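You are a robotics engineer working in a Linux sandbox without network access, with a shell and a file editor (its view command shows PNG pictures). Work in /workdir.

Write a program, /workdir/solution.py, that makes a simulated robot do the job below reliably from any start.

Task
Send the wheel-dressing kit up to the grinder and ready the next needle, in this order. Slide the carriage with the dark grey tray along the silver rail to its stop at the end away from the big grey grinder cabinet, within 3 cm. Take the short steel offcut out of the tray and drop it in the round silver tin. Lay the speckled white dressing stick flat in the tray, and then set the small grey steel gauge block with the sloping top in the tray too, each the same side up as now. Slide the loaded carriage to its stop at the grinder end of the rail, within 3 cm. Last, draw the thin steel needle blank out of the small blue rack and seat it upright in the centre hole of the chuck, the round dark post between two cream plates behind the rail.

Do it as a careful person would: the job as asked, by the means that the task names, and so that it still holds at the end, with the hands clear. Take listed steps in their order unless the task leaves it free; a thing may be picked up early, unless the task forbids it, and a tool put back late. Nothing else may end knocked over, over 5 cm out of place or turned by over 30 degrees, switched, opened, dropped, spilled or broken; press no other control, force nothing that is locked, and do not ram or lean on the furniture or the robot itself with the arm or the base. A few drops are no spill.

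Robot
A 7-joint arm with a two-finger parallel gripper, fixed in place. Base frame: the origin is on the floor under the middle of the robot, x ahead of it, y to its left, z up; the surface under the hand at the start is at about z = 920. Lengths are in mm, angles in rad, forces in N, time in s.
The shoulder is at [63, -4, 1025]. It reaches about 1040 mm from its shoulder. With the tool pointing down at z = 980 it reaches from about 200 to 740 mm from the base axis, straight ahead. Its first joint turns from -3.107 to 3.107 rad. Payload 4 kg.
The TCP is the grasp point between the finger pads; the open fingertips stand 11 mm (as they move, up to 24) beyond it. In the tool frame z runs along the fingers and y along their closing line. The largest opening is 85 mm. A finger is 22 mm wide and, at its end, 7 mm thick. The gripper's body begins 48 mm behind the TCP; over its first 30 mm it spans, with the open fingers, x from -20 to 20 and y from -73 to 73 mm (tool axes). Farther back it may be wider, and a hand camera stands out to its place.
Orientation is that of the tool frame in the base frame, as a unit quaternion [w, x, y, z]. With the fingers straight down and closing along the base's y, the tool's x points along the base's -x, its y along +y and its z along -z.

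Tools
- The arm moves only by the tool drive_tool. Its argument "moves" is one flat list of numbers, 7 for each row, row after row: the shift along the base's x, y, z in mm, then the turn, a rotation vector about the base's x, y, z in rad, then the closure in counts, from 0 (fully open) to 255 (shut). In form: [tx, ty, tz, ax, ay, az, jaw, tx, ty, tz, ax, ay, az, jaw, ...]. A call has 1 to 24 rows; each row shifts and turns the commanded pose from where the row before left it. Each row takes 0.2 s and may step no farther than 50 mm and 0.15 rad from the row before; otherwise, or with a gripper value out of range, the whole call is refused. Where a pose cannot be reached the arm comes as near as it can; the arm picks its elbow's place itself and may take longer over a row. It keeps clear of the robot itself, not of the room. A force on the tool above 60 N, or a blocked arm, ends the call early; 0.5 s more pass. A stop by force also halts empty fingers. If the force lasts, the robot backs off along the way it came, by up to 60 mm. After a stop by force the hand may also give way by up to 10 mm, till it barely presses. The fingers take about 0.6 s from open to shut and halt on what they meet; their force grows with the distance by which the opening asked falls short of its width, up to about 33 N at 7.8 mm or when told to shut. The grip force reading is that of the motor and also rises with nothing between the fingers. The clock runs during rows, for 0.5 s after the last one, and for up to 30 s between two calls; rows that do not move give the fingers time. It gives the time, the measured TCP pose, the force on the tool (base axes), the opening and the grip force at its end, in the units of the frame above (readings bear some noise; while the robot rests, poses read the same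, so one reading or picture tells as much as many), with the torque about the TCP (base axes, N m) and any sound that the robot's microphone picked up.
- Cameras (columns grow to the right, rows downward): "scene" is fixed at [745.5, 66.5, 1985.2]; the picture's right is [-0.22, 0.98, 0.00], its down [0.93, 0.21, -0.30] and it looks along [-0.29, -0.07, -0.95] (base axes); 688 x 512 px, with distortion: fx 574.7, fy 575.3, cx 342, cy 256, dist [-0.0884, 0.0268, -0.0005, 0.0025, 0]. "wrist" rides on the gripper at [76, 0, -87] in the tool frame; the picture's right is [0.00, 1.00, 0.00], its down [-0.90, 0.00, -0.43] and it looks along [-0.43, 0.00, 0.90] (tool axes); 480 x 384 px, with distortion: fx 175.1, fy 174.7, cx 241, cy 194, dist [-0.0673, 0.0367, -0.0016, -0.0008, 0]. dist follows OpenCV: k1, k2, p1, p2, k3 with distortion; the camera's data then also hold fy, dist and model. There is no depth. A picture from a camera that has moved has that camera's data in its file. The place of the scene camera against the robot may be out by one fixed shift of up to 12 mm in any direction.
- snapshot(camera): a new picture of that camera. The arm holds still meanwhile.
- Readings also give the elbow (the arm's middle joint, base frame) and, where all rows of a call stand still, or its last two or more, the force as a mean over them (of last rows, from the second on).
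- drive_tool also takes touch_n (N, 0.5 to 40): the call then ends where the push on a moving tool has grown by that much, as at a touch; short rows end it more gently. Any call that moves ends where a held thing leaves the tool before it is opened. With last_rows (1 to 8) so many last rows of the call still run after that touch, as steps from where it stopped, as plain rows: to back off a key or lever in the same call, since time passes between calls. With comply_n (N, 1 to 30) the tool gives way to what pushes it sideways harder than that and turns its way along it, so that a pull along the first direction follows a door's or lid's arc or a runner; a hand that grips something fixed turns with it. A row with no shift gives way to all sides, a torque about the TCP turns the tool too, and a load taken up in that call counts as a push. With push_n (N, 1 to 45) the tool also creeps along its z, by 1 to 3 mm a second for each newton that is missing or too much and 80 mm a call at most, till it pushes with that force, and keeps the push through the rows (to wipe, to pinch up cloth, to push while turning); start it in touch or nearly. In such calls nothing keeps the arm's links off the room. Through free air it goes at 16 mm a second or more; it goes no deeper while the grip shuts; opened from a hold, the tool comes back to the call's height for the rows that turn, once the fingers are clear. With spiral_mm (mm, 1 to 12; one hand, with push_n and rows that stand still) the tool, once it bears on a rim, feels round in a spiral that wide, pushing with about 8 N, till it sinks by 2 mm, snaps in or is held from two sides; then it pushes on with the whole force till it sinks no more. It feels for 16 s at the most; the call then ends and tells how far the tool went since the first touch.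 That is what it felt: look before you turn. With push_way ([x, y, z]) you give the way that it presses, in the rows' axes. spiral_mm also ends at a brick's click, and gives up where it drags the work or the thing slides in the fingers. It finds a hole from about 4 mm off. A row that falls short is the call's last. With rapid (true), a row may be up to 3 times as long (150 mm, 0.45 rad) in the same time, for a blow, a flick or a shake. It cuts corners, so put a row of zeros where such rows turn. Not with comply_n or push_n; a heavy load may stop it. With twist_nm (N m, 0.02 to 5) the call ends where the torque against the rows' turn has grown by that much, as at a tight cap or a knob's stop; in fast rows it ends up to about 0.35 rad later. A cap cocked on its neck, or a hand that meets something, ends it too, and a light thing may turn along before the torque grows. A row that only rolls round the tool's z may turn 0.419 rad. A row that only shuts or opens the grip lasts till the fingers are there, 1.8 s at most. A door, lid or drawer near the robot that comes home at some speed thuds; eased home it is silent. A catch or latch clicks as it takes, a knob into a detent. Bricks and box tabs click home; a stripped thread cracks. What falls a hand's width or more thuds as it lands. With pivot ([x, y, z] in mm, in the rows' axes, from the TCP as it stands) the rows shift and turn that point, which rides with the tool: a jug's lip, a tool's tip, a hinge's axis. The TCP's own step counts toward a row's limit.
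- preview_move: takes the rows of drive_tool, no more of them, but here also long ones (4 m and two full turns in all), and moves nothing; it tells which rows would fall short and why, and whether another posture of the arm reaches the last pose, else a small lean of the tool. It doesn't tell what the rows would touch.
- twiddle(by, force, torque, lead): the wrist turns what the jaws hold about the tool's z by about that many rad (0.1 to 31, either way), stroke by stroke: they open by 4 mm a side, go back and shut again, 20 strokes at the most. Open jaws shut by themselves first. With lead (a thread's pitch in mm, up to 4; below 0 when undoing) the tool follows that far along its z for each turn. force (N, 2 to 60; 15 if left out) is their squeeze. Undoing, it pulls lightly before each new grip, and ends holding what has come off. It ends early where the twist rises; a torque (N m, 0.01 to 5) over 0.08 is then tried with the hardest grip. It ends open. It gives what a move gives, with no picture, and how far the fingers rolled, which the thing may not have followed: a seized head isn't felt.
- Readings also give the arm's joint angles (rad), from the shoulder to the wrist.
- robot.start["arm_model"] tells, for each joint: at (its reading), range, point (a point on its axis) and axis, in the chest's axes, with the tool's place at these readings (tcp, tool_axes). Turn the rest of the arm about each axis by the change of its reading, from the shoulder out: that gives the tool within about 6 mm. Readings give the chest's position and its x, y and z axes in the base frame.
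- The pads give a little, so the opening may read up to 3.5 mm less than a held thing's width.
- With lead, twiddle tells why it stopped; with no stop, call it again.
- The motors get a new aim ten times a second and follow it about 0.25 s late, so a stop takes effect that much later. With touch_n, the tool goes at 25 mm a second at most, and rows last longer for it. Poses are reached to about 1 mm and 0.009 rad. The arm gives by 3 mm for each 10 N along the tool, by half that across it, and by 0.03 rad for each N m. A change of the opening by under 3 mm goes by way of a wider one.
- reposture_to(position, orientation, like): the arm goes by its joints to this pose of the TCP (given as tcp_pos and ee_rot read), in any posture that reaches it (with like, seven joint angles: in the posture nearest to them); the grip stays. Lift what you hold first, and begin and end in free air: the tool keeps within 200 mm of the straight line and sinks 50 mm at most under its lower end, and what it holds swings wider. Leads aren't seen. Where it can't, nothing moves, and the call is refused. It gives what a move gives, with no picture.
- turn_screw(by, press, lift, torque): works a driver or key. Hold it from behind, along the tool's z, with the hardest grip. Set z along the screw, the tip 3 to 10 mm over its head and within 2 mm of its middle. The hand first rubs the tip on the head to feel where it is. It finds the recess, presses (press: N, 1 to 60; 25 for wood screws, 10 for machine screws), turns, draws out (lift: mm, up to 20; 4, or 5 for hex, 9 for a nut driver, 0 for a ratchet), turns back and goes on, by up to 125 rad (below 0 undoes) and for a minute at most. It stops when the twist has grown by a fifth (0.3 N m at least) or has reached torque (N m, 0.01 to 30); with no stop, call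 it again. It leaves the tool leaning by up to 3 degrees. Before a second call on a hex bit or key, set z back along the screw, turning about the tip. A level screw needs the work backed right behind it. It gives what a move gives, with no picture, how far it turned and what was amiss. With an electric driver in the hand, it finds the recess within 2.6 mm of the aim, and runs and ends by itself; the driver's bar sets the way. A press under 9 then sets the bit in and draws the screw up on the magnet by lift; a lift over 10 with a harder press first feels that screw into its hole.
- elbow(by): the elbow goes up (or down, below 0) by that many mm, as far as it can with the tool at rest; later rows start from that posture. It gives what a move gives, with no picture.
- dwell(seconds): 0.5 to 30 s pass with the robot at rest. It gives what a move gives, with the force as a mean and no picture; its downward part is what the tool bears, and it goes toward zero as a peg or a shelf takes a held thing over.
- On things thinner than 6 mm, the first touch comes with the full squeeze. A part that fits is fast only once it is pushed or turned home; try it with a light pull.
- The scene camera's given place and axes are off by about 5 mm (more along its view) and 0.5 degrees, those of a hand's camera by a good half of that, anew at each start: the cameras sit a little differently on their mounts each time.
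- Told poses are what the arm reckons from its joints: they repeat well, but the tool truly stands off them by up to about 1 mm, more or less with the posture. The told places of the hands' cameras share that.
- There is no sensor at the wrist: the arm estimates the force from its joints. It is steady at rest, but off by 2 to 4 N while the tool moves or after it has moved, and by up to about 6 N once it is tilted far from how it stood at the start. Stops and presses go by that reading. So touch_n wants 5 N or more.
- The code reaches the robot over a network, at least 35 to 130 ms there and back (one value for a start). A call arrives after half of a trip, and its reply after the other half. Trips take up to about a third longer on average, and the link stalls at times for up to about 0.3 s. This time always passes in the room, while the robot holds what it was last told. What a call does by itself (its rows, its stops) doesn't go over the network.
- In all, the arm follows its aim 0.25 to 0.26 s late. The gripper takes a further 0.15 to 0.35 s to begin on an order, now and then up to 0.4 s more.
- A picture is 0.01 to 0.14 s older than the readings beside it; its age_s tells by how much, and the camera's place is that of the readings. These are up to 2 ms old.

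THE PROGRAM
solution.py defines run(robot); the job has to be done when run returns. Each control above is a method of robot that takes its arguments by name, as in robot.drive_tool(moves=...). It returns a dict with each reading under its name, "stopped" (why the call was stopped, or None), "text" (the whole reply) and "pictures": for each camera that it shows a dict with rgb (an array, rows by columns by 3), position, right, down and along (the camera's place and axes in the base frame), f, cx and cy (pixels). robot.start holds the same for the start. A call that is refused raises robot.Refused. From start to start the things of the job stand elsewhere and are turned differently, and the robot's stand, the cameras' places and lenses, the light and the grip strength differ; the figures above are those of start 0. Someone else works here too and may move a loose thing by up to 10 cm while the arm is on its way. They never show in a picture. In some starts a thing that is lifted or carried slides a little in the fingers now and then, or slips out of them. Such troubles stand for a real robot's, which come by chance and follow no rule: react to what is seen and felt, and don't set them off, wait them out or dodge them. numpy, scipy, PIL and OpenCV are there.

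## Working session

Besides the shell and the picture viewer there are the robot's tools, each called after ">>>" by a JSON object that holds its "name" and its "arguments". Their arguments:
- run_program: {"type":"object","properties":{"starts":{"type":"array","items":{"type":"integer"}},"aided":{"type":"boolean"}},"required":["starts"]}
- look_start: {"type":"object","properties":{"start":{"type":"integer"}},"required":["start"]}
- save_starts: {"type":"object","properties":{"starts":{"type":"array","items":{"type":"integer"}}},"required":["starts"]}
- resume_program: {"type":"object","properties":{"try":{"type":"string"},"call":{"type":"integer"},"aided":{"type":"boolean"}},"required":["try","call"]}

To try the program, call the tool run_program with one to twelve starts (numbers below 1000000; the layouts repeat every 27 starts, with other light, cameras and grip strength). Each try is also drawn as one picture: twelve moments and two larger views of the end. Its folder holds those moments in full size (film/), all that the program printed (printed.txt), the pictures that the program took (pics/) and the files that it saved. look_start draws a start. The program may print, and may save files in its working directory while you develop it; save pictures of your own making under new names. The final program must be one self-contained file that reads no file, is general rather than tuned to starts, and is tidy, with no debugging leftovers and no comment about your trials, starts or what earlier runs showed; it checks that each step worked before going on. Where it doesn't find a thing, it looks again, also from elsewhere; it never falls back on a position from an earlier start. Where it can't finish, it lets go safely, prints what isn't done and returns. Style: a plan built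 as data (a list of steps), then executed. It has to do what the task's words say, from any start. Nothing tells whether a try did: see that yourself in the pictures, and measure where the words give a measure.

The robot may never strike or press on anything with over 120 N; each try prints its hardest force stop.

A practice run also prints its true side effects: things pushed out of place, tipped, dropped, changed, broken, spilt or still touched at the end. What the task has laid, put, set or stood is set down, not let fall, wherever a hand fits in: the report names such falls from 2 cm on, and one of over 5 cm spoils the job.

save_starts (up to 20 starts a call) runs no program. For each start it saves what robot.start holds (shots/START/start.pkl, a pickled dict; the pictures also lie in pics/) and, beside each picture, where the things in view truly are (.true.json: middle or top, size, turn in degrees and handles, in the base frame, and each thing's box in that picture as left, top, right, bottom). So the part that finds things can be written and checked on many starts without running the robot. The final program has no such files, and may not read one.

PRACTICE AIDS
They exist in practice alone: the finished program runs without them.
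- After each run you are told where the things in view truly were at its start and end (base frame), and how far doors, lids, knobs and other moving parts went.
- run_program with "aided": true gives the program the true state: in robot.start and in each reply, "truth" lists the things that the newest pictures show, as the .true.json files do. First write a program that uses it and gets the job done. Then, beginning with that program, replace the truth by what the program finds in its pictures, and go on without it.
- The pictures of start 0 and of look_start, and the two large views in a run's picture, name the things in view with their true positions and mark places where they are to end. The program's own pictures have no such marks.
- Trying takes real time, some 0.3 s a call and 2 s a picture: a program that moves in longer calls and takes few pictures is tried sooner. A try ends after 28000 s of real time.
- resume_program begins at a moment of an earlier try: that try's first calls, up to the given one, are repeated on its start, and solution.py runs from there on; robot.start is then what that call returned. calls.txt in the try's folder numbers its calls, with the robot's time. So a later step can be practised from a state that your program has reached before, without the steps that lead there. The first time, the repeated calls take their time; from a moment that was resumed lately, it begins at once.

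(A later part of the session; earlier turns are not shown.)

```bash
cd /workdir && sed -n 1,520p solution.py
```

```text
"""Send the wheel-dressing kit up to the grinder and seat the next needle.

The job is the list PLAN at the end of this file: each step has an action and a check.
Lengths are in mm, angles in rad, forces in N.
"""
from collections import namedtuple
from copy import deepcopy
from functools import lru_cache
from itertools import chain, product

import cv2
import numpy as np
from scipy import ndimage
from scipy.optimize import least_squares
from scipy.spatial.transform import Rotation

# ---------------------------------------------------------------- dimensions

BENCH = 920.0

# The machine, in the rail's frame: x across the rail from its middle, away from the
# robot; y along the rail from the chuck, away from the grinder.
BENCH_EDGE = -313.0
CHAIN_X = -56.0
RAIL_TOP = BENCH + 42
RAIL_HALF = 30.0
RAIL_ENDS = (-660.0, 310.0)
AWAY, TO_GRINDER = 1, -1
STOPS = {AWAY: 83.0, TO_GRINDER: -517.0}
TRAY_X = -4.0
TRAY_FLOOR = BENCH + 64
TRAY_RIM = BENCH + 73
TRAY_INNER = np.array([52.0, 114.0])
TRAY_OUTER = np.array([56.0, 118.0])
CHUCK_X = 100.0
CHUCK_TOP = BENCH + 119
SCREW_RING = 18.0
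PLATE_Y = 55.0
PLATE_TOP = BENCH + 124

# Loose things. `face` is the mean height of the top face; `taper` is how much wider
# than in the middle a thing is at its front end, all on its left side.
Shape = namedtuple("Shape", "name length width height face taper", defaults=[0])
RACK = Shape("rack", 100, 40, 45, 45)
TIN = Shape("tin", 80, 80, 50, 50)
STICK = Shape("dressing stick", 150, 25, 25, 25)
CARDS = Shape("card pack", 85, 20, 70, 70)
BLOCK = Shape("gauge block", 60, 30, 24, 18)
BLOCK_ON_SIDE = tuple(Shape("gauge block", 60, 19, 30, 30, taper) for taper in (5, -5))
OFFCUT = Shape("offcut", 40, 5, 5, 4)
NEEDLE = Shape("needle", 120, 3, 3, 2)
NEEDLE_PART = NEEDLE._replace(length=56)
RACK_HOLES = (-36.0, -12.0, 12.0, 36.0)
RACK_DEPTH = 39.0

# The hand, in the tool's frame.
FINGER_HALF = 11.0
FINGER_THICK = 7.0
WIDE_OPEN = 85.0
KNUCKLE_HOLES = {WIDE_OPEN: [[19.5, 29.58, -57.19], [19.5, 23.97, -63.78]],
                 43.0: [[19.5, 20.1, -52.1], [19.5, 17.6, -60.3]]}
MOUNT_PLAY = np.array([1.7, 1.7, 3.3, 0.005, 0.005, 0.005])

TRAVEL_Z = BENCH + 185
UP = np.array([0.0, 0.0, 1.0])


class Setback(Exception):
    """A step went wrong; it may be tried again."""


# ---------------------------------------------------------------- geometry

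def unit(vector):
    return vector / np.linalg.norm(vector, axis=-1, keepdims=True)


def turn(rotvec):
    return Rotation.from_rotvec(rotvec).as_matrix()


def rotvec(rot):
    return Rotation.from_matrix(rot).as_rotvec()


def heading(yaw):
    return np.array([np.cos(yaw), np.sin(yaw), 0.0])


def wrap(angle, period=2 * np.pi):
    return (angle + period / 2) % period - period / 2


def lattice(*axes):
    return np.stack(np.meshgrid(*axes, indexing="ij"), -1).reshape(-1, len(axes)).astype(float)


def spread(low, high, step):
    return np.linspace(low, high, int(np.ceil(abs(high - low) / step)) + 1)


def at_level(point, z):
    return np.array([point[0], point[1], z], float)


def extend_to(start, points, z):
    """Where the lines from `start` through the points meet the level z."""
    way = np.asarray(points, float) - start
    return start + way * (z - start[2]) / way[..., 2:]


def tool_rot(yaw, pitch=0.0, cant=0.0):
    """Fingers down, the camera towards `yaw`; `pitch` leans the hand to the camera's side."""
    return turn(UP * yaw) @ turn([cant, 0, 0]) @ turn([0, pitch, 0]) @ np.diag([1.0, -1.0, -1.0])


class Frame:
    """A level frame: an origin, and a turn about the vertical."""

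    def __init__(self, origin, yaw):
        self.origin = np.array(origin, float)
        self.yaw = float(yaw)
        self.axes = turn(UP * yaw)

    def to_base(self, local):
        return self.origin + np.asarray(local, float) @ self.axes.T

    def to_local(self, points):
        return (np.asarray(points, float) - self.origin) @ self.axes


class Thing(Frame):
    """A loose thing: the origin is the middle of its foot, x runs along its length."""

    def __init__(self, shape, origin, yaw, score=1.0):
        super().__init__(origin, yaw)
        self.shape = shape
        self.score = score

    def points(self, step=6.0, grow=0.0):
        x, y = self.shape.length / 2 + grow, self.shape.width / 2 + grow
        return self.to_base(lattice(spread(-x, x, step), spread(-y, y, step), [0, self.shape.height]))

    def agrees(self, other):
        """Whether another sighting shows the thing at the same place."""
        along, across, _ = abs(self.to_local(other.origin))
        return along < 9 and across < 6 and abs(wrap(other.yaw - self.yaw, np.pi)) < 0.12

    def column(self):
        shape, top = self.shape, self.origin[2] + self.shape.height
        x, y = shape.length / 2, shape.width / 2
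        if shape is TIN:
            return Column(self, (0, 0), (0, 0), top, x)
        return Column(self, (-x, x), (-y, y), top, 9 if shape is CARDS else 0)


# An obstacle: a rectangle in a frame, grown by `margin`, solid up to `top`.
Column = namedtuple("Column", "frame xs ys top margin", defaults=[0])
# A level place to search: a rectangle in the rail's frame.
Zone = namedtuple("Zone", "xs ys floor")
# A needle anywhere in space.
Rod = namedtuple("Rod", "middle way score")


def column_corners(column, low, high, grow):
    grown = np.array([-1, 1]) * (column.margin + grow)
    return column.frame.to_base(lattice(np.sort(column.xs) + grown, np.sort(column.ys) + grown,
                                        np.array([low, high]) - column.frame.origin[2]))


def distance_beside(column, points):
    limits = np.array([column.xs, column.ys], float)
    out = abs(column.frame.to_local(points)[:, :2] - limits.mean(1)) - np.ptp(limits, axis=1) / 2
    return np.linalg.norm(np.maximum(out, 0), axis=1) + np.minimum(out.max(1), 0) - column.margin


def clearance(points, columns, least=60.0):
    """The distance between the points and the obstacles, up to `least`; below 0 inside one."""
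    for column in columns:
        near = points[points[:, 2] < column.top + max(least, 0)]
        beside, above = distance_beside(column, near), near[:, 2] - column.top
        gaps = np.where((beside > 0) & (above > 0), np.hypot(beside, above), np.maximum(beside, above))
        least = gaps.min(initial=least)
    return least


def lift_needed(points, columns, margin):
    """How far the points must rise to keep `margin` from the bench and the obstacles."""
    lift = BENCH - points[:, 2].min()
    for column in columns:
        lift = (column.top - points[distance_beside(column, points) < 0.8 * margin, 2]).max(initial=lift)
    return lift + margin


def nearby(point, columns, reach=300.0):
    return [column for column in columns if clearance(point[None], [column], reach) < reach]


def finger_reach(width):
    """How far the fingertips stand beyond the TCP at this opening."""
    return float(np.interp(width, [0, 18, 30, 42, 55, 65, 85], [23.7, 24, 23.3, 22, 20, 17.8, 11]))


def hand_boxes(width):
    """The hand as boxes (x, y and z ranges) in the tool's frame; the first ones are in its camera's view."""
    tip, pad = finger_reach(width), width / 2
    finger = [((-11, 11), (pad, pad + FINGER_THICK), (tip - 40, tip)),
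              ((-9, 9), (pad, pad + 14), (tip - 40, tip - 22)),
              ((-14, 14), (pad, pad + 31), (tip - 62, tip - 42)),
              ((-20, 20), (pad / 2, pad + 14), (-75, tip - 42)),
              ((-14, 14), (pad / 2, pad / 2 + 50), (-75, tip - 62)),
              ((-14, 14), (30, 64 + pad / 5), (-95, tip - 80))]
    mirrored = [(xs, (-ys[1], -ys[0]), zs) for xs, ys, zs in finger]
    palm = [((-17, 17), (-22, 22), (-62, -48)), ((-30, 30), (-40, 40), (-95, -60))]
    behind = [((-46, 46), (-46, 46), (-330, -95)),
              ((40, 92), (-20, 20), (-115, -78)),
              ((40, 85), (-47, 47), (-190, -140))]
    return finger + mirrored + palm, behind


@lru_cache(maxsize=None)
def hand_points(width):
    near, behind = hand_boxes(width)
    return np.vstack([lattice(*[spread(*span, step) for span in box])
                      for boxes, step in ((near, 9), (behind, 16)) for box in boxes])


# ---------------------------------------------------------------- cameras

class View:
    """One picture with its camera; `mount` corrects the told camera pose."""

    def __init__(self, pic, mount=None):
        self.rgb = np.asarray(pic["rgb"], np.float32)
        self.grey = self.rgb.mean(2)
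        self.pos = np.array(pic["position"], float)
        self.axes = np.stack([pic["right"], pic["down"], pic["along"]], 1).astype(float)
        self.focal = np.array([pic["f"], pic.get("fy", pic["f"])], float)
        self.centre = np.array([pic["cx"], pic["cy"]], float)
        self.dist = np.array(pic.get("dist", np.zeros(5)), float)
        self.open = np.ones(self.grey.shape, np.float32)
        if mount is not None:
            self.pos = self.pos + self.axes @ mount[:3]
            self.axes = self.axes @ turn(mount[3:])

    def lens(self, local):
        """Pixels of points given in the camera's axes."""
        depth = np.maximum(local[..., 2], 1e-3)
        x, y = np.clip(local[..., 0] / depth, -9, 9), np.clip(local[..., 1] / depth, -9, 9)
        k1, k2, p1, p2, k3 = self.dist
        r = np.minimum(x * x + y * y, 4.0)
        gain = 1 + r * (k1 + r * (k2 + r * k3))
        u = x * gain + 2 * p1 * x * y + p2 * (r + 2 * x * x)
        v = y * gain + p1 * (r + 2 * y * y) + 2 * p2 * x * y
        return np.stack([u, v], -1) * self.focal + self.centre

    def project(self, points):
        return self.lens((np.asarray(points, float) - self.pos) @ self.axes)

    def ray(self, pixel):
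        local = np.append((np.asarray(pixel) - self.centre) / self.focal, 1.0)
        for _ in range(10):
            local[:2] += (pixel - self.lens(local)) / self.focal
        return unit(self.axes @ local)

    def at_height(self, points, z):
        """Where the lines of sight through the points meet the level z."""
        return extend_to(self.pos, points, z)

    def sample(self, image, points):
        """The image's values at points in space."""
        return pick_pixels(image, self.project(points))

    def hide(self, points):
        """Mask out the convex body with these points."""
        hull = cv2.convexHull(np.round(self.project(points)).astype(np.int32))
        cv2.fillConvexPoly(self.open, hull, 0)
        cv2.polylines(self.open, [hull], True, 0, 3)

    def sees(self, points):
        uv = self.project(points)
        inside = ((uv > 1) & (uv < np.array(self.grey.shape[::-1]) - 2)).all(-1)
        return inside & (pick_pixels(self.open, uv) > 0.99)

    def tone(self, blur):
        """Log brightness: its differences do not depend on the exposure."""
        return np.log(cv2.GaussianBlur(self.grey, (0, 0), blur) + 8)


def pick_pixels(image, uv):
    flat = uv.reshape(-1, 2)
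    values = ndimage.map_coordinates(image, [flat[:, 1], flat[:, 0]], order=1, mode="nearest")
    return values.reshape(uv.shape[:-1])


def dark_spots(grey, radius, blur):
    """How much darker each pixel is than the whole ring around it, 0 to 1."""
    ring = np.zeros((2 * radius + 1,) * 2, np.uint8)
    cv2.circle(ring, (radius, radius), radius, 1, 1)
    smooth = cv2.GaussianBlur(grey, (0, 0), blur)
    return np.clip(1 - (smooth + 2) / (cv2.erode(smooth, ring) + 2), 0, 1)


def spot_centre(grey, uv, radius):
    """The middle of the dark spot at `uv`, to a fraction of a pixel."""
    rows, cols = np.mgrid[-radius:radius + 1, -radius:radius + 1]
    reach = np.hypot(rows, cols)
    uv = np.array(uv, float)
    for _ in range(4):
        patch = cv2.getRectSubPix(grey, reach.shape, tuple(uv))
        around = np.median(patch[abs(reach - radius) < 0.6])
        depth = max(around - patch[reach < radius / 2].min(), 1.0)
        weight = np.clip((around - patch) / depth - 0.3, 0, 0.4) * (reach < radius) + 1e-9
        uv += np.array([(weight * cols).sum(), (weight * rows).sum()]) / weight.sum()
    return uv


def calibrate_mount(view, tcp, rot, opening):
    """The hand camera's mounting error, from the pairs of holes in the gripper's knuckles, or None."""
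    pairs = np.array(KNUCKLE_HOLES[opening])[:, None] * [[1, -1, 1], [1, 1, 1]]
    holes = (tcp + pairs @ rot.T - view.pos) @ view.axes
    shifts = lattice(*[spread(-5 * play, 5 * play, 0.5) for play in MOUNT_PLAY[:3]])
    uv = view.lens(holes - shifts[:, None, None])
    spots = cv2.dilate(dark_spots(view.grey, 10, 1.4), np.ones((3, 3)))
    shown = (uv[..., 1] < view.grey.shape[0] - 8).all(2)
    scores = (pick_pixels(spots, uv).min(2) - 0.25) * shown
    best = np.argmax(scores.sum(1) - 0.005 * ((shifts / MOUNT_PLAY[:3]) ** 2).sum(1))
    good = scores[best] > 0
    if not good[0]:
        return None
    smooth = cv2.GaussianBlur(view.grey, (0, 0), 1.0)
    seen = np.array([spot_centre(smooth, p, 10) for p in uv[best, good].reshape(-1, 2)])

    def misfit(mount):
        pixels = view.lens((holes[good] - mount[:3]) @ turn(mount[3:]))
        return np.r_[(pixels.ravel() - seen.ravel()) / 0.15, mount / MOUNT_PLAY]

    return least_squares(misfit, np.r_[shifts[best], 0, 0, 0], x_scale=MOUNT_PLAY).x


# ---------------------------------------------------------------- finding things in a picture

def rail_samples(view, frame, xs, ys, image):
    """The image on a grid at the rail's height; NaN where it is not seen."""
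    points = frame.to_base(lattice(xs, ys, [RAIL_TOP])).reshape(len(xs), len(ys), 3)
    return np.where(view.sees(points), view.sample(image, points), np.nan)


def find_rail(view):
    """A frame on the long bright band of the rail's width, or None."""
    tone, xs, ys = view.tone(1.0), np.arange(250.0, 1000, 3), np.arange(-900.0, 900, 15)
    best, most = None, 20
    for yaw in np.radians(np.arange(-40, 40.1, 1.0)):
        grid = rail_samples(view, Frame(np.zeros(3), yaw), xs, ys, tone)
        inside = np.min([np.roll(grid, k, 0) for k in (-9, 0, 9)], 0)
        outside = np.max([np.roll(grid, k, 0) for k in (-13, 15)], 0)
        votes = np.nansum(np.clip(inside - outside, 0, 1.2), 1)
        if votes.max() > most:
            best, most = Frame(heading(yaw) * xs[votes.argmax()], yaw), votes.max()
    return best


def refine_rail(views, rail):
    """Fit the frame to the rail's far edge, as the hand's camera sees it."""
    xs, ys = RAIL_HALF + np.arange(-35, 35, 0.25), spread(RAIL_ENDS[0] + 40, RAIL_ENDS[1] - 40, 6)
    edge = []
    for view in views:
        grid = rail_samples(view, rail, xs, ys, cv2.GaussianBlur(view.grey, (0, 0), 0.7))
        fall = np.nan_to_num(grid[:-12] - grid[12:])
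        good = (fall.max(0) > 35) & (abs(ys - rail.to_local(view.pos)[1]) < 200) & ~np.isnan(grid).any(0)
        edge += list(zip(xs[fall.argmax(0) + 6][good], ys[good]))
    if len(edge) < 30:
        return None
    x, y = np.array(edge).T
    offset, slope = least_squares(lambda line: line[0] + line[1] * y - x, [np.median(x), 0], loss="soft_l1").x
    if np.median(abs(offset + slope * y - x)) > 2:
        return None
    return Frame(rail.to_base([offset - RAIL_HALF, 0, 0]), rail.yaw - np.arctan(slope))


def find_chuck(view, rail):
    """The rail's frame, moved along to the middle of the two cream plates, or None."""
    tone, ys = view.tone(1.0), np.arange(-700, 700, 1.0)

    def shade(offsets, percent):
        local = lattice(CHUCK_X + np.linspace(-25, 25, 7), offsets, [PLATE_TOP])
        points = rail.to_base(local + ys[:, None, None] * [0, 1, 0])
        return np.percentile(np.where(view.sees(points), view.sample(tone, points), np.nan), percent, axis=1)

    scores = []
    for middle in (-PLATE_Y, PLATE_Y):
        beside = np.fmin(shade([middle - 12], 50), shade([middle + 12], 50))
        scores.append(shade([middle - 4, middle, middle + 4], 15) - beside)
    scores = np.nan_to_num(np.min(scores, 0))
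    if scores.max() < 0.6:
        return None
    return Frame(rail.to_base([0, ys[scores.argmax()], 0]), rail.yaw)


def find_tray(view, rail):
    """Where along the rail the tray's middle is, from the stretch of rail that it hides, or None."""
    ys = np.arange(RAIL_ENDS[0] + 5, RAIL_ENDS[1] - 5, 0.5)
    shade = np.percentile(rail_samples(view, rail, np.linspace(-24, 24, 13), ys, view.grey), 15, axis=0)
    eye = rail.to_local(view.pos)
    shade[abs(ys - eye[1]) > 1.3 * (eye[2] - RAIL_TOP)] = np.nan
    if np.isfinite(shade).sum() < 200:
        return None
    dim, bright = np.nanpercentile(shade, [10, 95])
    dark = np.nan_to_num(np.clip((0.6 * dim + 0.4 * bright - shade) / 20, -1, 1))
    total = np.cumsum(dark) * 0.5
    stretch = (eye[2] - RAIL_TOP) / (eye[2] - TRAY_RIM)
    low, high = ys - TRAY_OUTER[1], ys + TRAY_OUTER[1]
    low = np.minimum(low, eye[1] + (low - eye[1]) * stretch)
    high = np.maximum(high, eye[1] + (high - eye[1]) * stretch)

    def darkness(start, end):
        return np.interp(end, ys, total) - np.interp(start, ys, total)

    ends = np.array([darkness(low, low + 12) - darkness(low - 12, low),
                     darkness(high - 12, high) - darkness(high, high + 12)])
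    best = np.argmax(darkness(low, high) + ends.sum(0))
    if bright < 1.5 * dim or darkness(low, high)[best] < 50 or ends[:, best].max() < 14:
        return None
    return ys[best]


def find_bore(view, guess, reach):
    """The mouth of the chuck's centre hole, a dark spot amid three bright screws, or None."""
    radius = round(4.5 * view.focal[0] / np.linalg.norm(guess - view.pos)) + 1
    points = guess + lattice(spread(-reach, reach, 0.7), spread(-reach, reach, 0.7), [0])
    screws = np.array([heading(angle) * SCREW_RING for angle in np.arange(36) * np.pi / 18]).reshape(3, 12, 3)
    tone = view.tone(radius / 3)
    ring = view.sample(tone, points[:, None, None] + screws)
    shine = np.clip(ring - np.median(ring, (1, 2), keepdims=True), 0, 0.3).mean(1).max(1) / 0.3
    scores = view.sample(dark_spots(view.grey, radius, 0.8), points) * shine * view.sees(points)
    if scores.max() < 0.2:
        return None
    pixel = spot_centre(cv2.GaussianBlur(view.grey, (0, 0), 0.6), view.project(points[scores.argmax()]), radius)
    return view.at_height(view.pos + view.ray(pixel), guess[2])


def outline(shape):
    """The four sides of a shape, each a list of (outward direction, points on it)."""
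    if shape is TIN:
        angles = np.arange(32).reshape(4, 8) * np.pi / 16
        return [[(a, heading(a)[None] * shape.width / 2) for a in side] for side in angles]
    x, y = shape.length / 2, shape.width / 2
    corners = np.array([[x, -y, 0], [x, y + shape.taper, 0], [-x, y - shape.taper, 0], [-x, -y, 0]])
    sides, parts = np.roll(corners, -1, 0) - corners, [np.linspace(0.2, 0.8, 5), np.linspace(0.05, 0.95, 14)] * 2
    return [[(np.arctan2(-side[0], side[1]), corner + np.outer(part, side))]
            for corner, side, part in zip(corners, sides, parts)]


class EdgeMap:
    """A picture's edges, laid on level grids at the heights of a shape's top and foot."""

    def __init__(self, view, image, frame, zone, shape, step):
        self.step = step
        self.border = int(np.hypot(shape.length, shape.width) / 2 / step) + 2
        self.xs, self.ys = np.arange(*zone.xs, step), np.arange(*zone.ys, step)
        xs, ys = (axis[0] + step * np.arange(-self.border, len(axis) + self.border) for axis in (self.xs, self.ys))
        eye = frame.to_local(view.pos)
        self.to_eye = np.float32(np.meshgrid(eye[0] - xs, eye[1] - ys, indexing="ij"))
        slopes = np.gradient(image)
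        self.levels = []
        for z in (zone.floor + shape.face, zone.floor):
            points = frame.to_base(lattice(xs, ys, [z])).reshape(len(xs), len(ys), 3)
            uv = view.project(points)
            down, right = (pick_pixels(slope, uv) for slope in slopes)
            rise = right * np.array(np.gradient(uv[..., 0])) + down * np.array(np.gradient(uv[..., 1]))
            seen = view.sees(points)
            rise *= seen * np.hypot(down, right) / (np.hypot(*rise) + 1e-9)
            self.levels.append((np.float32(rise), np.float32(seen)))

    def falling(self, angle):
        """How clearly the picture darkens towards `angle`, 0 to 1, and where that can be seen."""
        c, s = float(np.cos(angle)), float(np.sin(angle))
        top, foot = (-(c * x + s * y) - abs(c * y - s * x) for (x, y), _ in self.levels)
        facing = c * self.to_eye[0] + s * self.to_eye[1] > 0
        fall = np.maximum(np.maximum(top, foot * facing), 0)
        return fall / (fall + 0.06), self.levels[0][1]

    def shifted(self, grid, offset):
        i, j = self.border + np.round(offset[:2] / self.step).astype(int)
        return grid[i:i + len(self.xs), j:j + len(self.ys)]

    def match(self, shape, yaw, blind):
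        """How well the outline fits at each place, 0 to 1; `blind` sides may be out of sight."""
        weakness, hidden, axes = 0, 0, turn(UP * yaw)
        for side in outline(shape):
            clear, seen, count = 0, 0, 0
            for angle, points in side:
                fall, visible = self.falling(angle + yaw)
                for offset in points @ axes.T:
                    clear = clear + self.shifted(fall, offset)
                    seen = seen + self.shifted(visible, offset)
                    count += 1
            shown = seen > 0.3 * count
            weakness = weakness + shown * (seen + 0.5) / (clear + 0.02 * count)
            hidden = hidden + ~shown
        return (hidden <= blind) * (4 - hidden) / np.maximum(weakness, 1)


def best_fit(view, image, rail, zone, shape, step, yaws, blind):
    edges = EdgeMap(view, image, rail, zone, shape, step)
    best = None
    for yaw in [0.0] if shape is TIN else yaws:
        scores = edges.match(shape, yaw, blind)
        i, j = np.unravel_index(scores.argmax(), scores.shape)
        if best is None or scores[i, j] > best.score:
            best = Thing(shape, rail.to_base([edges.xs[i], edges.ys[j], zone.floor]), rail.yaw + yaw, scores[i, j])
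    return best


def best_rod(view, image, rail, zone, shape, columns, step, yaws):
    """The best line of a rod's length that is darker or brighter than both its sides."""
    may_be_dark = shape is not OFFCUT or zone.floor > BENCH + 1
    middle = rail.to_base([np.mean(zone.xs), np.mean(zone.ys), zone.floor + shape.width / 2])
    half = np.array([np.ptp(zone.xs), np.ptp(zone.ys)]) / 2
    xs, ys = (np.arange(-size, size, step) for size in half + shape.length / 2 + 15)
```

```bash
cd /workdir && sed -n 520,960p solution.py
```

```text
    xs, ys = (np.arange(-size, size, step) for size in half + shape.length / 2 + 15)
    points = middle + lattice(xs, ys, [0]).reshape(len(xs), len(ys), 3) @ rail.axes.T
    within = (abs(xs) < half[0])[:, None] & (abs(ys) < half[1])
    free = np.uint8(view.sees(points) & (rail.to_local(points)[..., 0] > BENCH_EDGE + 6))
    for column in columns:
        corners = column_corners(column, middle[2], min(column.top, view.pos[2] - 30), 0 if shape is OFFCUT else 4)
        shadow = ((view.at_height(corners, middle[2]) - middle) @ rail.axes[:, :2] - [xs[0], ys[0]]) / step
        cv2.fillConvexPoly(free, cv2.convexHull(np.int32(shadow[:, ::-1].round())), 0)
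    flat = np.float32(np.dstack([view.sample(image, points), free, within]))

    def moved(grid, along=0.0, across=0.0):
        return np.roll(grid, (round(along / step), round(across / step)), (0, 1))

    def mean_along(grid, length):
        return cv2.blur(grid, (1, round(length / step) | 1))

    best = None
    for yaw in yaws:
        axes = turn(UP * yaw)[:2, :2]
        reach = abs(axes.T) @ half + [shape.length / 2 + 15, 10]
        first = (-axes @ reach - [xs[0], ys[0]]) / step
        shade, seen, wanted = cv2.split(cv2.warpAffine(
            flat, np.c_[axes[::-1, ::-1], first[::-1]], tuple(np.int32(2 * reach[::-1] / step).tolist()),
            flags=cv2.INTER_LINEAR | cv2.WARP_INVERSE_MAP))
        shade, flank = mean_along(shade, 5), shape.width / 2 + 2.5
        left, right = moved(shade, 0, flank), moved(shade, 0, -flank)
        lines = [moved(shade, 0, k * (shape.width / 2 - 1)) for k in (-1, 0, 1)]
        contrast = np.sqrt(sum(np.maximum((line - left) * (line - right), 0) * (may_be_dark | (line > left))
                               for line in lines) / 3)
        contrast = np.maximum(contrast - 0.025, 0) / (contrast + 0.06 + abs(left - right) / 2)
        quarters = mean_along(contrast * seen, shape.length / 4)
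        quarters = [moved(quarters, k * shape.length / 8) for k in (-3, -1, 1, 3)]
        beyond = cv2.dilate(mean_along(np.where(seen > 0.5, contrast, 0.25), 8), np.ones((1, round(9 / step) | 1)))
        beyond = np.maximum(*[moved(beyond, k * (shape.length / 2 + 7)) for k in (-1, 1)])
        scores = wanted * (np.minimum.reduce(quarters) / 2 + sum(quarters) / 8 - beyond * (shape is not NEEDLE_PART))
        peak = np.unravel_index(scores.argmax(), scores.shape)
        if best is None or scores[peak] > best.score:
            place = middle + rail.axes[:, :2] @ axes @ (np.array(peak) * step - reach)
            best = Thing(shape, at_level(place, zone.floor), rail.yaw + yaw, scores[peak])
    return best


def zone_around(rail, point, reach):
    x, y, z = rail.to_local(point)
    return Zone((x - reach, x + reach), (y - reach, y + reach), z)


def visible_part(view, rail, zone):
    """The part of the zone that the view shows from not too far aside, or None."""
    local = lattice(spread(*zone.xs, 10), spread(*zone.ys, 10), [zone.floor])
    way = rail.to_base(local) - view.pos
    local = local[view.sees(rail.to_base(local)) & (np.hypot(way[:, 0], way[:, 1]) < -1.3 * way[:, 2])]
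    if len(local) == 0 or np.ptp(local[:, :2], axis=0).min() < 5:
        return None
    return Zone(*zip(local.min(0)[:2], local.max(0)[:2]), zone.floor)


def blueness(view):
    smooth = cv2.GaussianBlur(view.rgb, (0, 0), 0.8)
    return np.clip(smooth[..., 2] - 1.35 * smooth[..., 0], 0, None) / 50


def looks_right(view, rail, thing):
    """The stick must be white, and speckled if in doubt; the block must not be a link of the dark cable chain."""
    x, y = thing.shape.length * 0.42, thing.shape.width * 0.28
    face = thing.to_base(lattice(spread(-x, x, 1), spread(-y, y, 1), [thing.shape.face]))
    shade = view.sample(view.grey, face[view.sees(face)])
    specks, dim, light = np.percentile(shade, [2, 25, 70]) if len(shade) else (0, 0, 0)
    if thing.shape is STICK:
        return light > 110 and dim > 0.72 * light and (specks < 0.92 * light or light > 245 or thing.score > 0.65)
    return thing.shape.name != BLOCK.name or dim > 65 or rail.to_local(thing.origin)[0] < CHAIN_X - 14


def find_thing(view, rail, zone, shape, least, blind=0):
    """The best fitting thing of this shape in the zone, or None."""
    zone = visible_part(view, rail, zone)
    if zone is None:
        return None
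    image = blueness(view) if shape is RACK else view.tone(0.8)
    step = min(1.5, shape.width / 6)
    twist = 3.5 * step / shape.length
    yaws = np.arange(0, 2 * np.pi if shape.taper else np.pi, twist)
    rough = best_fit(view, image, rail, zone, shape, step, yaws, blind)
    yaws = rough.yaw - rail.yaw + twist * np.linspace(-1, 1, 11)
    thing = best_fit(view, image, rail, zone_around(rail, rough.origin, 3), shape, 0.4, yaws, blind)
    return thing if thing.score > least and looks_right(view, rail, thing) else None


def crookedness(view, thing):
    """How much the brightness varies along the thing's ends: least where they run as the picture's edges do."""
    across = np.outer(np.linspace(-2.5, 2.5, 11), [1, 0, 0])[:, None]
    ends = [thing.to_base(points + across + UP * thing.shape.face) for (_, points), in outline(thing.shape)[::2]]
    return view.sample(cv2.GaussianBlur(view.grey, (0, 0), 0.8), ends).std(-1).sum()


def find_block(view, rail, zone, least):
    """The gauge block in the zone, on its foot or on a side, where its square ends tell its foot; or None."""
    upright, *tipped = (find_thing(view, rail, zone, shape, least) for shape in (BLOCK, *BLOCK_ON_SIDE))
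    if not all(tipped) or (upright and upright.score > max(thing.score for thing in tipped) - 0.1):
        return upright
    return min(tipped, key=lambda thing: crookedness(view, thing))


def find_rod(view, rail, zone, shape, columns, least):
    """The best fitting steel rod of this size that lies in the zone, outside the obstacles, or None."""
    zone = visible_part(view, rail, zone)
    if zone is None:
        return None
    image, twist = view.tone(0.6), 3.5 / shape.length
    off_edges = 0.15 * (zone.floor == RAIL_TOP)
    yaws = np.arange(off_edges - np.pi / 2, np.pi / 2 - off_edges, twist)
    rough = best_rod(view, image, rail, zone, shape, columns, 1.0, yaws)
    yaws = rough.yaw - rail.yaw + twist * np.linspace(-1, 1, 11)
    rod = best_rod(view, image, rail, zone_around(rail, rough.origin, 4), shape, columns, 0.5, yaws)
    return rod if rod.score > least else None


def ridge(view, points, axis):
    """How much a needle through the points would differ in colour from both its sides, 0 to 1."""
    aside = unit(np.cross(points - view.pos, axis))
    uv = view.project(points)
    step = view.project(points + aside) - uv
    smooth = cv2.split(np.log(cv2.GaussianBlur(view.rgb, (0, 0), 0.6) + 15))
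    left, *lines, right = (np.array([pick_pixels(colour, uv + offset * step) for colour in smooth])
                           for offset in (-3.8, -1.1, 0, 1.1, 3.8))
    contrast = np.sqrt(np.maximum(((lines - left) * (lines - right)).mean(1), 0)).mean(0)
    return view.sees(points) * contrast / (contrast + 0.18)


def find_upright(views, mouths):
    """The needle that stands in one of these holes: (hole, place at its mouth, way up, score)."""
    heights = np.arange(6.0, 79, 1.5)[:, None]
    leans = lattice(spread(-0.066, 0.066, 0.006), spread(-0.066, 0.066, 0.006), [0])
    best = None
    for mouth in mouths:
        starts = mouth + leans * RACK_DEPTH / 2
        points = starts[:, None] + heights * (leans + UP)[:, None]
        scores = np.mean([ridge(view, points, UP).mean(1) for view in views], 0)
        k = scores.argmax()
        if best is None or scores[k] > best[3]:
            best = mouth, starts[k], unit(leans[k] + UP), scores[k]
    return best


def best_needle(views, pairs):
    """The needle that fits the pictures best, on any of the lines through these pairs of points."""
    ways, steps = unit(pairs[:, 1:] - pairs[:, :1]), np.arange(-120.0, 121, 2)
    points = pairs.mean(1, keepdims=True) + steps[:, None] * ways
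    shown = np.sort([ridge(view, points, ways) for view in views], 0)
    total = np.cumsum(shown[:-1].mean(0) * (points[..., 2] > BENCH - 6), 1)
    count, margin = NEEDLE.length // 2, 10
    first = np.arange(margin, len(steps) - count - margin)

    def mean(start, end):
        return (total[:, first + end] - total[:, first + start]) / (end - start)

    ends = mean(0, 4) - mean(-4, 0) + mean(count - 4, count) - mean(count, count + 4)
    scores = mean(0, count) + 0.1 * ends - 0.6 * np.maximum(mean(-margin, -1), mean(count + 1, count + margin))
    line, start = np.unravel_index(scores.argmax(), scores.shape)
    return Rod(points[line, first[start] + 1:][:count].mean(0), ways[line, 0], scores[line, start])


def fit_needle(views, part):
    """The needle in space, given a part of it as the first picture shows it, laid on a level."""
    ends = part.to_base(np.outer([-0.5, 0.5], [part.shape.length, 0, 0]) + UP * NEEDLE.width / 2)
    heights = lattice(*[spread(BENCH - 2, BENCH + 90, 2)] * 2)
    rod = best_needle(views, views[0].at_height(ends, heights[..., None]))
    for step in (3, 3, 1.5, 1.5, 0.8, 0.4):
        aside = unit(np.cross(UP, rod.way))
        moves = lattice(*[[0, -step, step]] * 4).reshape(-1, 2, 2) @ [aside, np.cross(rod.way, aside)]
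        rod = best_needle(views, rod.middle + np.outer([-0.5, 0.5], rod.way) * NEEDLE.length + moves)
    return rod


def find_tip(view, rail, tip):
    """A point on the line of sight to the hanging needle's end, seen dark against the rail, or None."""
    sight = unit(tip - view.pos)
    aside = unit(np.cross(sight, UP))
    along = np.cross(aside, sight)
    ups, sides = np.arange(-25, 25, 0.1), np.arange(-9, 9, 0.2)
    points = tip + ups[:, None, None] * along + sides[:, None] * aside
    on_rail = abs(rail.to_local(view.at_height(points, RAIL_TOP))[..., 0]) < RAIL_HALF - 3
    ups, points = ups[on_rail.all(1)], points[on_rail.all(1)]
    if len(ups) < 60:
        return None
    shade = view.sample(cv2.GaussianBlur(view.grey, (0, 0), 0.6), points)
    dark = 1 - shade / np.median(shade, axis=1, keepdims=True)
    near = abs(sides - sides[dark[-30:].mean(0).argmax()]) < 2.5
    depth = dark[:, near].mean(1)
    end = np.argmin(np.cumsum(depth - depth[-30:].mean() / 2))
    if depth[-30:].mean() < 0.08 or not 15 < end < len(ups) - 30:
        return None
    end = np.argmin(np.cumsum(depth - depth[end + 15:end + 45].mean() / 2))
    profile = dark[end + 10:end + 70].mean(0)
    weight = near * np.clip(profile / profile[near].max() - 0.25, 0, 0.4)
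    rounding = NEEDLE.width / 2 * abs(sight[2]) * np.pi / 4
    return tip + (ups[end] + rounding) * along + (weight @ sides) / weight.sum() * aside


# ---------------------------------------------------------------- the arm

class Arm:
    """Moves, grip and pictures, on top of the robot's controls."""

    def __init__(self, robot):
        self.robot = robot
        self.reading = start = robot.start
        self.jaw = 0
        self.held = None
        self.parted = None
        self.mount = None
        joints = np.array(start["arm_model"]["point"], float)
        self.shoulder = np.array(start["chest position"]) + at_level(joints[0], joints[1][2])
        self.upper = np.linalg.norm(joints[3] - joints[1])
        self.fore = np.linalg.norm(joints[5] - joints[3])
        self.hand = np.linalg.norm(start["arm_model"]["tcp"] - joints[5])
        self.eye = self.rot.T @ (np.array(start["pictures"]["wrist"]["position"]) - self.pos)

    @property
    def pos(self):
        return np.array(self.reading["tcp_pos"], float)

    @property
    def rot(self):
        return Rotation.from_quat(np.roll(self.reading["ee_rot"], -1)).as_matrix()

    @property
    def width(self):
        return float(self.reading["width"])

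    def bearing(self, pos):
        return np.arctan2(pos[1] - self.shoulder[1], pos[0] - self.shoulder[0])

    def posture(self, pos, rot):
        """The joint angles that give this pose with the elbow up, or None if it is too far or near."""
        wrist = pos - self.hand * rot[:, 2] - self.shoulder
        out = np.hypot(wrist[0], wrist[1])
        cosine = (wrist @ wrist - self.upper ** 2 - self.fore ** 2) / (2 * self.upper * self.fore)
        if abs(cosine) > 1 or out < 90:
            return None
        bend = np.arccos(cosine)
        lift = np.arctan2(out, wrist[2]) - np.arctan2(self.fore * np.sin(bend), self.upper + self.fore * cosine)
        swivel = np.arctan2(wrist[1], wrist[0])
        side = heading(swivel + np.pi / 2)
        forearm = turn(side * (lift + bend)) @ UP
        hinge = unit(np.cross(forearm, rot[:, 2]))
        twist = np.arctan2(np.cross(hinge, side) @ forearm, hinge @ side)
        roll = np.arctan2(rot[:, 0] @ hinge, -rot[:, 1] @ hinge)
        return np.array([swivel, lift, 0.0, bend, twist, np.arccos(forearm @ rot[:, 2]), roll])

    def reaches(self, pos, rot):
        q = self.posture(pos, rot)
        return q is not None and 0.3 < q[3] < 2.45 and q[5] < 1.97 and abs(q[6]) < 2.85

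    def leaned(self, pos, rot):
        """`rot`, with the fingers swung outwards as far as it takes to reach `pos`."""
        axis = heading(self.bearing(pos) - np.pi / 2)
        for lean in np.arange(0, 0.9, 0.04):
            if self.reaches(pos, turn(axis * lean) @ rot):
                return turn(axis * lean) @ rot
        return rot

    def attitude(self, pos, rot):
        """The tool's lean (two numbers) and roll, as seen along the arm."""
        local = turn(-UP * self.bearing(pos)) @ rot @ tool_rot(0).T
        lean = np.cross(UP, local[:, 2]) / np.sinc(np.arccos(min(local[2, 2], 1.0)) / np.pi)
        rest = turn(-lean) @ local
        return np.array([lean[0], lean[1], np.arctan2(rest[1, 0], rest[0, 0])])

    def line(self, start, end, step=40.0):
        """Poses a row apart on a straight line; the wrist rolls the way that its joint allows."""
        first, last = self.attitude(*start), self.attitude(*end)
        count = max(1, int(np.ceil(np.linalg.norm(end[0] - start[0]) / step)))
        while True:
            poses = []
            for part in np.linspace(0, 1, count + 1):
                pos = start[0] + part * (end[0] - start[0])
                lean_x, lean_y, roll = first + part * (last - first)
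                poses.append((pos, turn(UP * self.bearing(pos)) @ turn([lean_x, lean_y, 0]) @ tool_rot(roll)))
            if all(np.linalg.norm(rotvec(b[1] @ a[1].T)) < 0.135 for a, b in zip(poses, poses[1:])):
                return poses
            count += 1 + count // 8

    def path(self, waypoints, step):
        legs = [self.line(start, end, step)[1:] for start, end in zip(waypoints, waypoints[1:])]
        return [waypoints[0], *chain(*legs)]

    def drive(self, steps, **options):
        """Run rows (shift and turn); True if something stopped them."""
        for first in range(0, len(steps), 24):
            moves = [float(value) for step in steps[first:first + 24] for value in (*step, self.jaw)]
            self.reading = self.robot.drive_tool(moves=moves, **options)
            self.check_hold()
            if self.reading["stopped"]:
                return True
        return False

    def check_hold(self):
        if self.held and self.width < self.held.width * 0.72:
            name = self.held.shape.name
            self.part()
            raise Setback(f"the {name} slipped out of the fingers")

    def part(self):
        """Note that the hand is empty, and the pose in which its load left it."""
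        if self.held:
            self.held, self.parted = None, (self.pos, self.rot)

    def follow(self, *waypoints, step=40.0):
        """Go through the poses on straight lines, in stages: leaning the tool swings the elbow out."""
        stage = []
        for pose in self.path([(self.pos, self.rot), *waypoints], step)[1:]:
            if stage and pose[1][:, 2] @ self.rot[:, 2] < np.cos(0.36):
                self.go_through(stage)
                stage = []
            stage.append(pose)
        self.go_through(stage + stage[-1:])

    def go_through(self, poses):
        pairs = zip([(self.pos, self.rot)] + poses, poses)
        stopped = self.drive([np.r_[b[0] - a[0], rotvec(b[1] @ a[1].T)] for a, b in pairs])
        if stopped or np.linalg.norm(self.pos - poses[-1][0]) > 8:
            raise Setback("the arm did not get where it was sent")
        self.raise_elbow()

    def shift(self, delta, step=25.0, touch=None):
        """Move without turning; with `touch`, end at a touch. True if it ended early."""
        count = max(1, int(np.ceil(np.linalg.norm(delta) / step)))
        options = {"touch_n": touch} if touch else {}
        return self.drive([np.r_[np.asarray(delta) / count, 0, 0, 0]] * count, **options)

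    def lower(self, z, step=5.0, touch=8.0):
        """Go down to the height z; True if something is in the way, felt twice."""
        while self.shift(UP * (z - self.pos[2]), step, touch) and self.pos[2] > z + 1.5:
            height = self.pos[2]
            self.shift(UP * max(z - height, -6.0), 1.0, touch)
            if height - self.pos[2] < 2:
                break
        return self.pos[2] > z + 1.5

    def open_to(self, width):
        self.part()
        self.jaw = round(float(np.interp(width, [0, 1, 18, 42, 64.8, WIDE_OPEN], [255, 248, 200, 130, 60, 0])))
        if abs(self.width - width) > 1:
            self.drive([np.zeros(6)] * 3)

    def shut(self):
        self.jaw = 255
        self.drive([np.zeros(6)] * 4)

    def unwind(self, pos, rot):
        """Go by the joints to this pose, with the elbow up."""
        self.reading = self.robot.reposture_to(
            position=pos.tolist(), orientation=np.roll(Rotation.from_matrix(rot).as_quat(), 1).tolist(),
            like=self.posture(pos, rot).tolist())

    def raise_elbow(self):
        wrist = self.pos - self.hand * self.rot[:, 2]
        aside = (np.array(self.reading["elbow"]) - self.shoulder) @ heading(self.bearing(wrist) + np.pi / 2)
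        if abs(aside) > 75:
            self.reading = self.robot.elbow(by=300)
            self.check_hold()

    def calibrate(self):
        for opening in KNUCKLE_HOLES:
            if self.mount is None:
                self.open_to(opening)
                self.mount = calibrate_mount(self.hand_view(), self.pos, self.rot, opening)
        self.open_to(WIDE_OPEN)

    def scene_view(self):
        return View(self.robot.snapshot(camera="scene")["pictures"]["scene"])

    def hand_view(self):
        """A picture from the hand, with the gripper masked out."""
        view = View(self.robot.snapshot(camera="wrist")["pictures"]["wrist"], self.mount)
        for box in hand_boxes(self.width)[0]:
            view.hide(self.pos + lattice(*[spread(*span, 15) for span in box]) @ self.rot.T)
        return view


# ---------------------------------------------------------------- looking, moving and gripping

BENCH_ZONE = Zone((BENCH_EDGE - 7, -50), (-640, 520), BENCH)
RAIL_ZONE = Zone((-40, 35), (-650, 295), RAIL_TOP)
CARDS_ZONE = Zone((-290, -90), (370, 580), BENCH)
STATIONS = (-270, 90, 380)
REST = (-200, 0, BENCH + 240)
LANE_X = -98.0
AT_STOP = 22.0
ASIDE = -290.0
HOVER = 45.0
RELEASE = 7.0
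ASKEW = 0.7
ROLL_OVER = 0.9
NEEDLE_PITCH = 0.45
NEEDLE_OPENING = 18.0
NUDGES = ((0, 0), (0, 0), (1.5, 0), (0, 0), (-1.5, 0), (0, 1.3), (0, -1.3), (3, 0), (-3, 0))

# A thing in the hand: the gripped width, and the tool's pose in the thing's frame.
Hold = namedtuple("Hold", "shape width pos rot")
# Where the open hand comes down, and which way it then edges on, by feel, before it shuts.
Grasp = namedtuple("Grasp", "pos rot opening edging hold")


class Job:
    """What is known of the bench, and the skills that the steps are made of."""

    def __init__(self, robot):
        self.arm = Arm(robot)
        self.rail = None
        self.scene_rail = None
        self.tray = None
        self.things = {}
        self.taken = {}
        self.tries = 0
        self.missed = []
        self.mouth = np.full(3, np.inf)
        self.bore = None
        self.tip = None
        self.grip = None
        self.downward = None

    # -- obstacles and travel

    def tray_frame(self):
        return Frame(self.rail.to_base([TRAY_X, self.tray, TRAY_FLOOR]), self.rail.yaw)

    def tray_at(self, way):
        return abs(self.tray - STOPS[way]) < AT_STOP

    def tray_zone(self):
        x, y = TRAY_INNER
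        return Zone((TRAY_X - x, TRAY_X + x), (self.tray - y, self.tray + y), TRAY_FLOOR)

    def tray_walls(self):
        (x, y), (far_x, far_y), frame = TRAY_INNER, TRAY_OUTER, self.tray_frame()
        return [Column(frame, xs, ys, TRAY_RIM) for side in (-1, 1) for xs, ys in
                (((side * x, side * far_x), (-far_y, far_y)), ((-far_x, far_x), (side * y, side * far_y)))]

    def move_tray(self, place):
```

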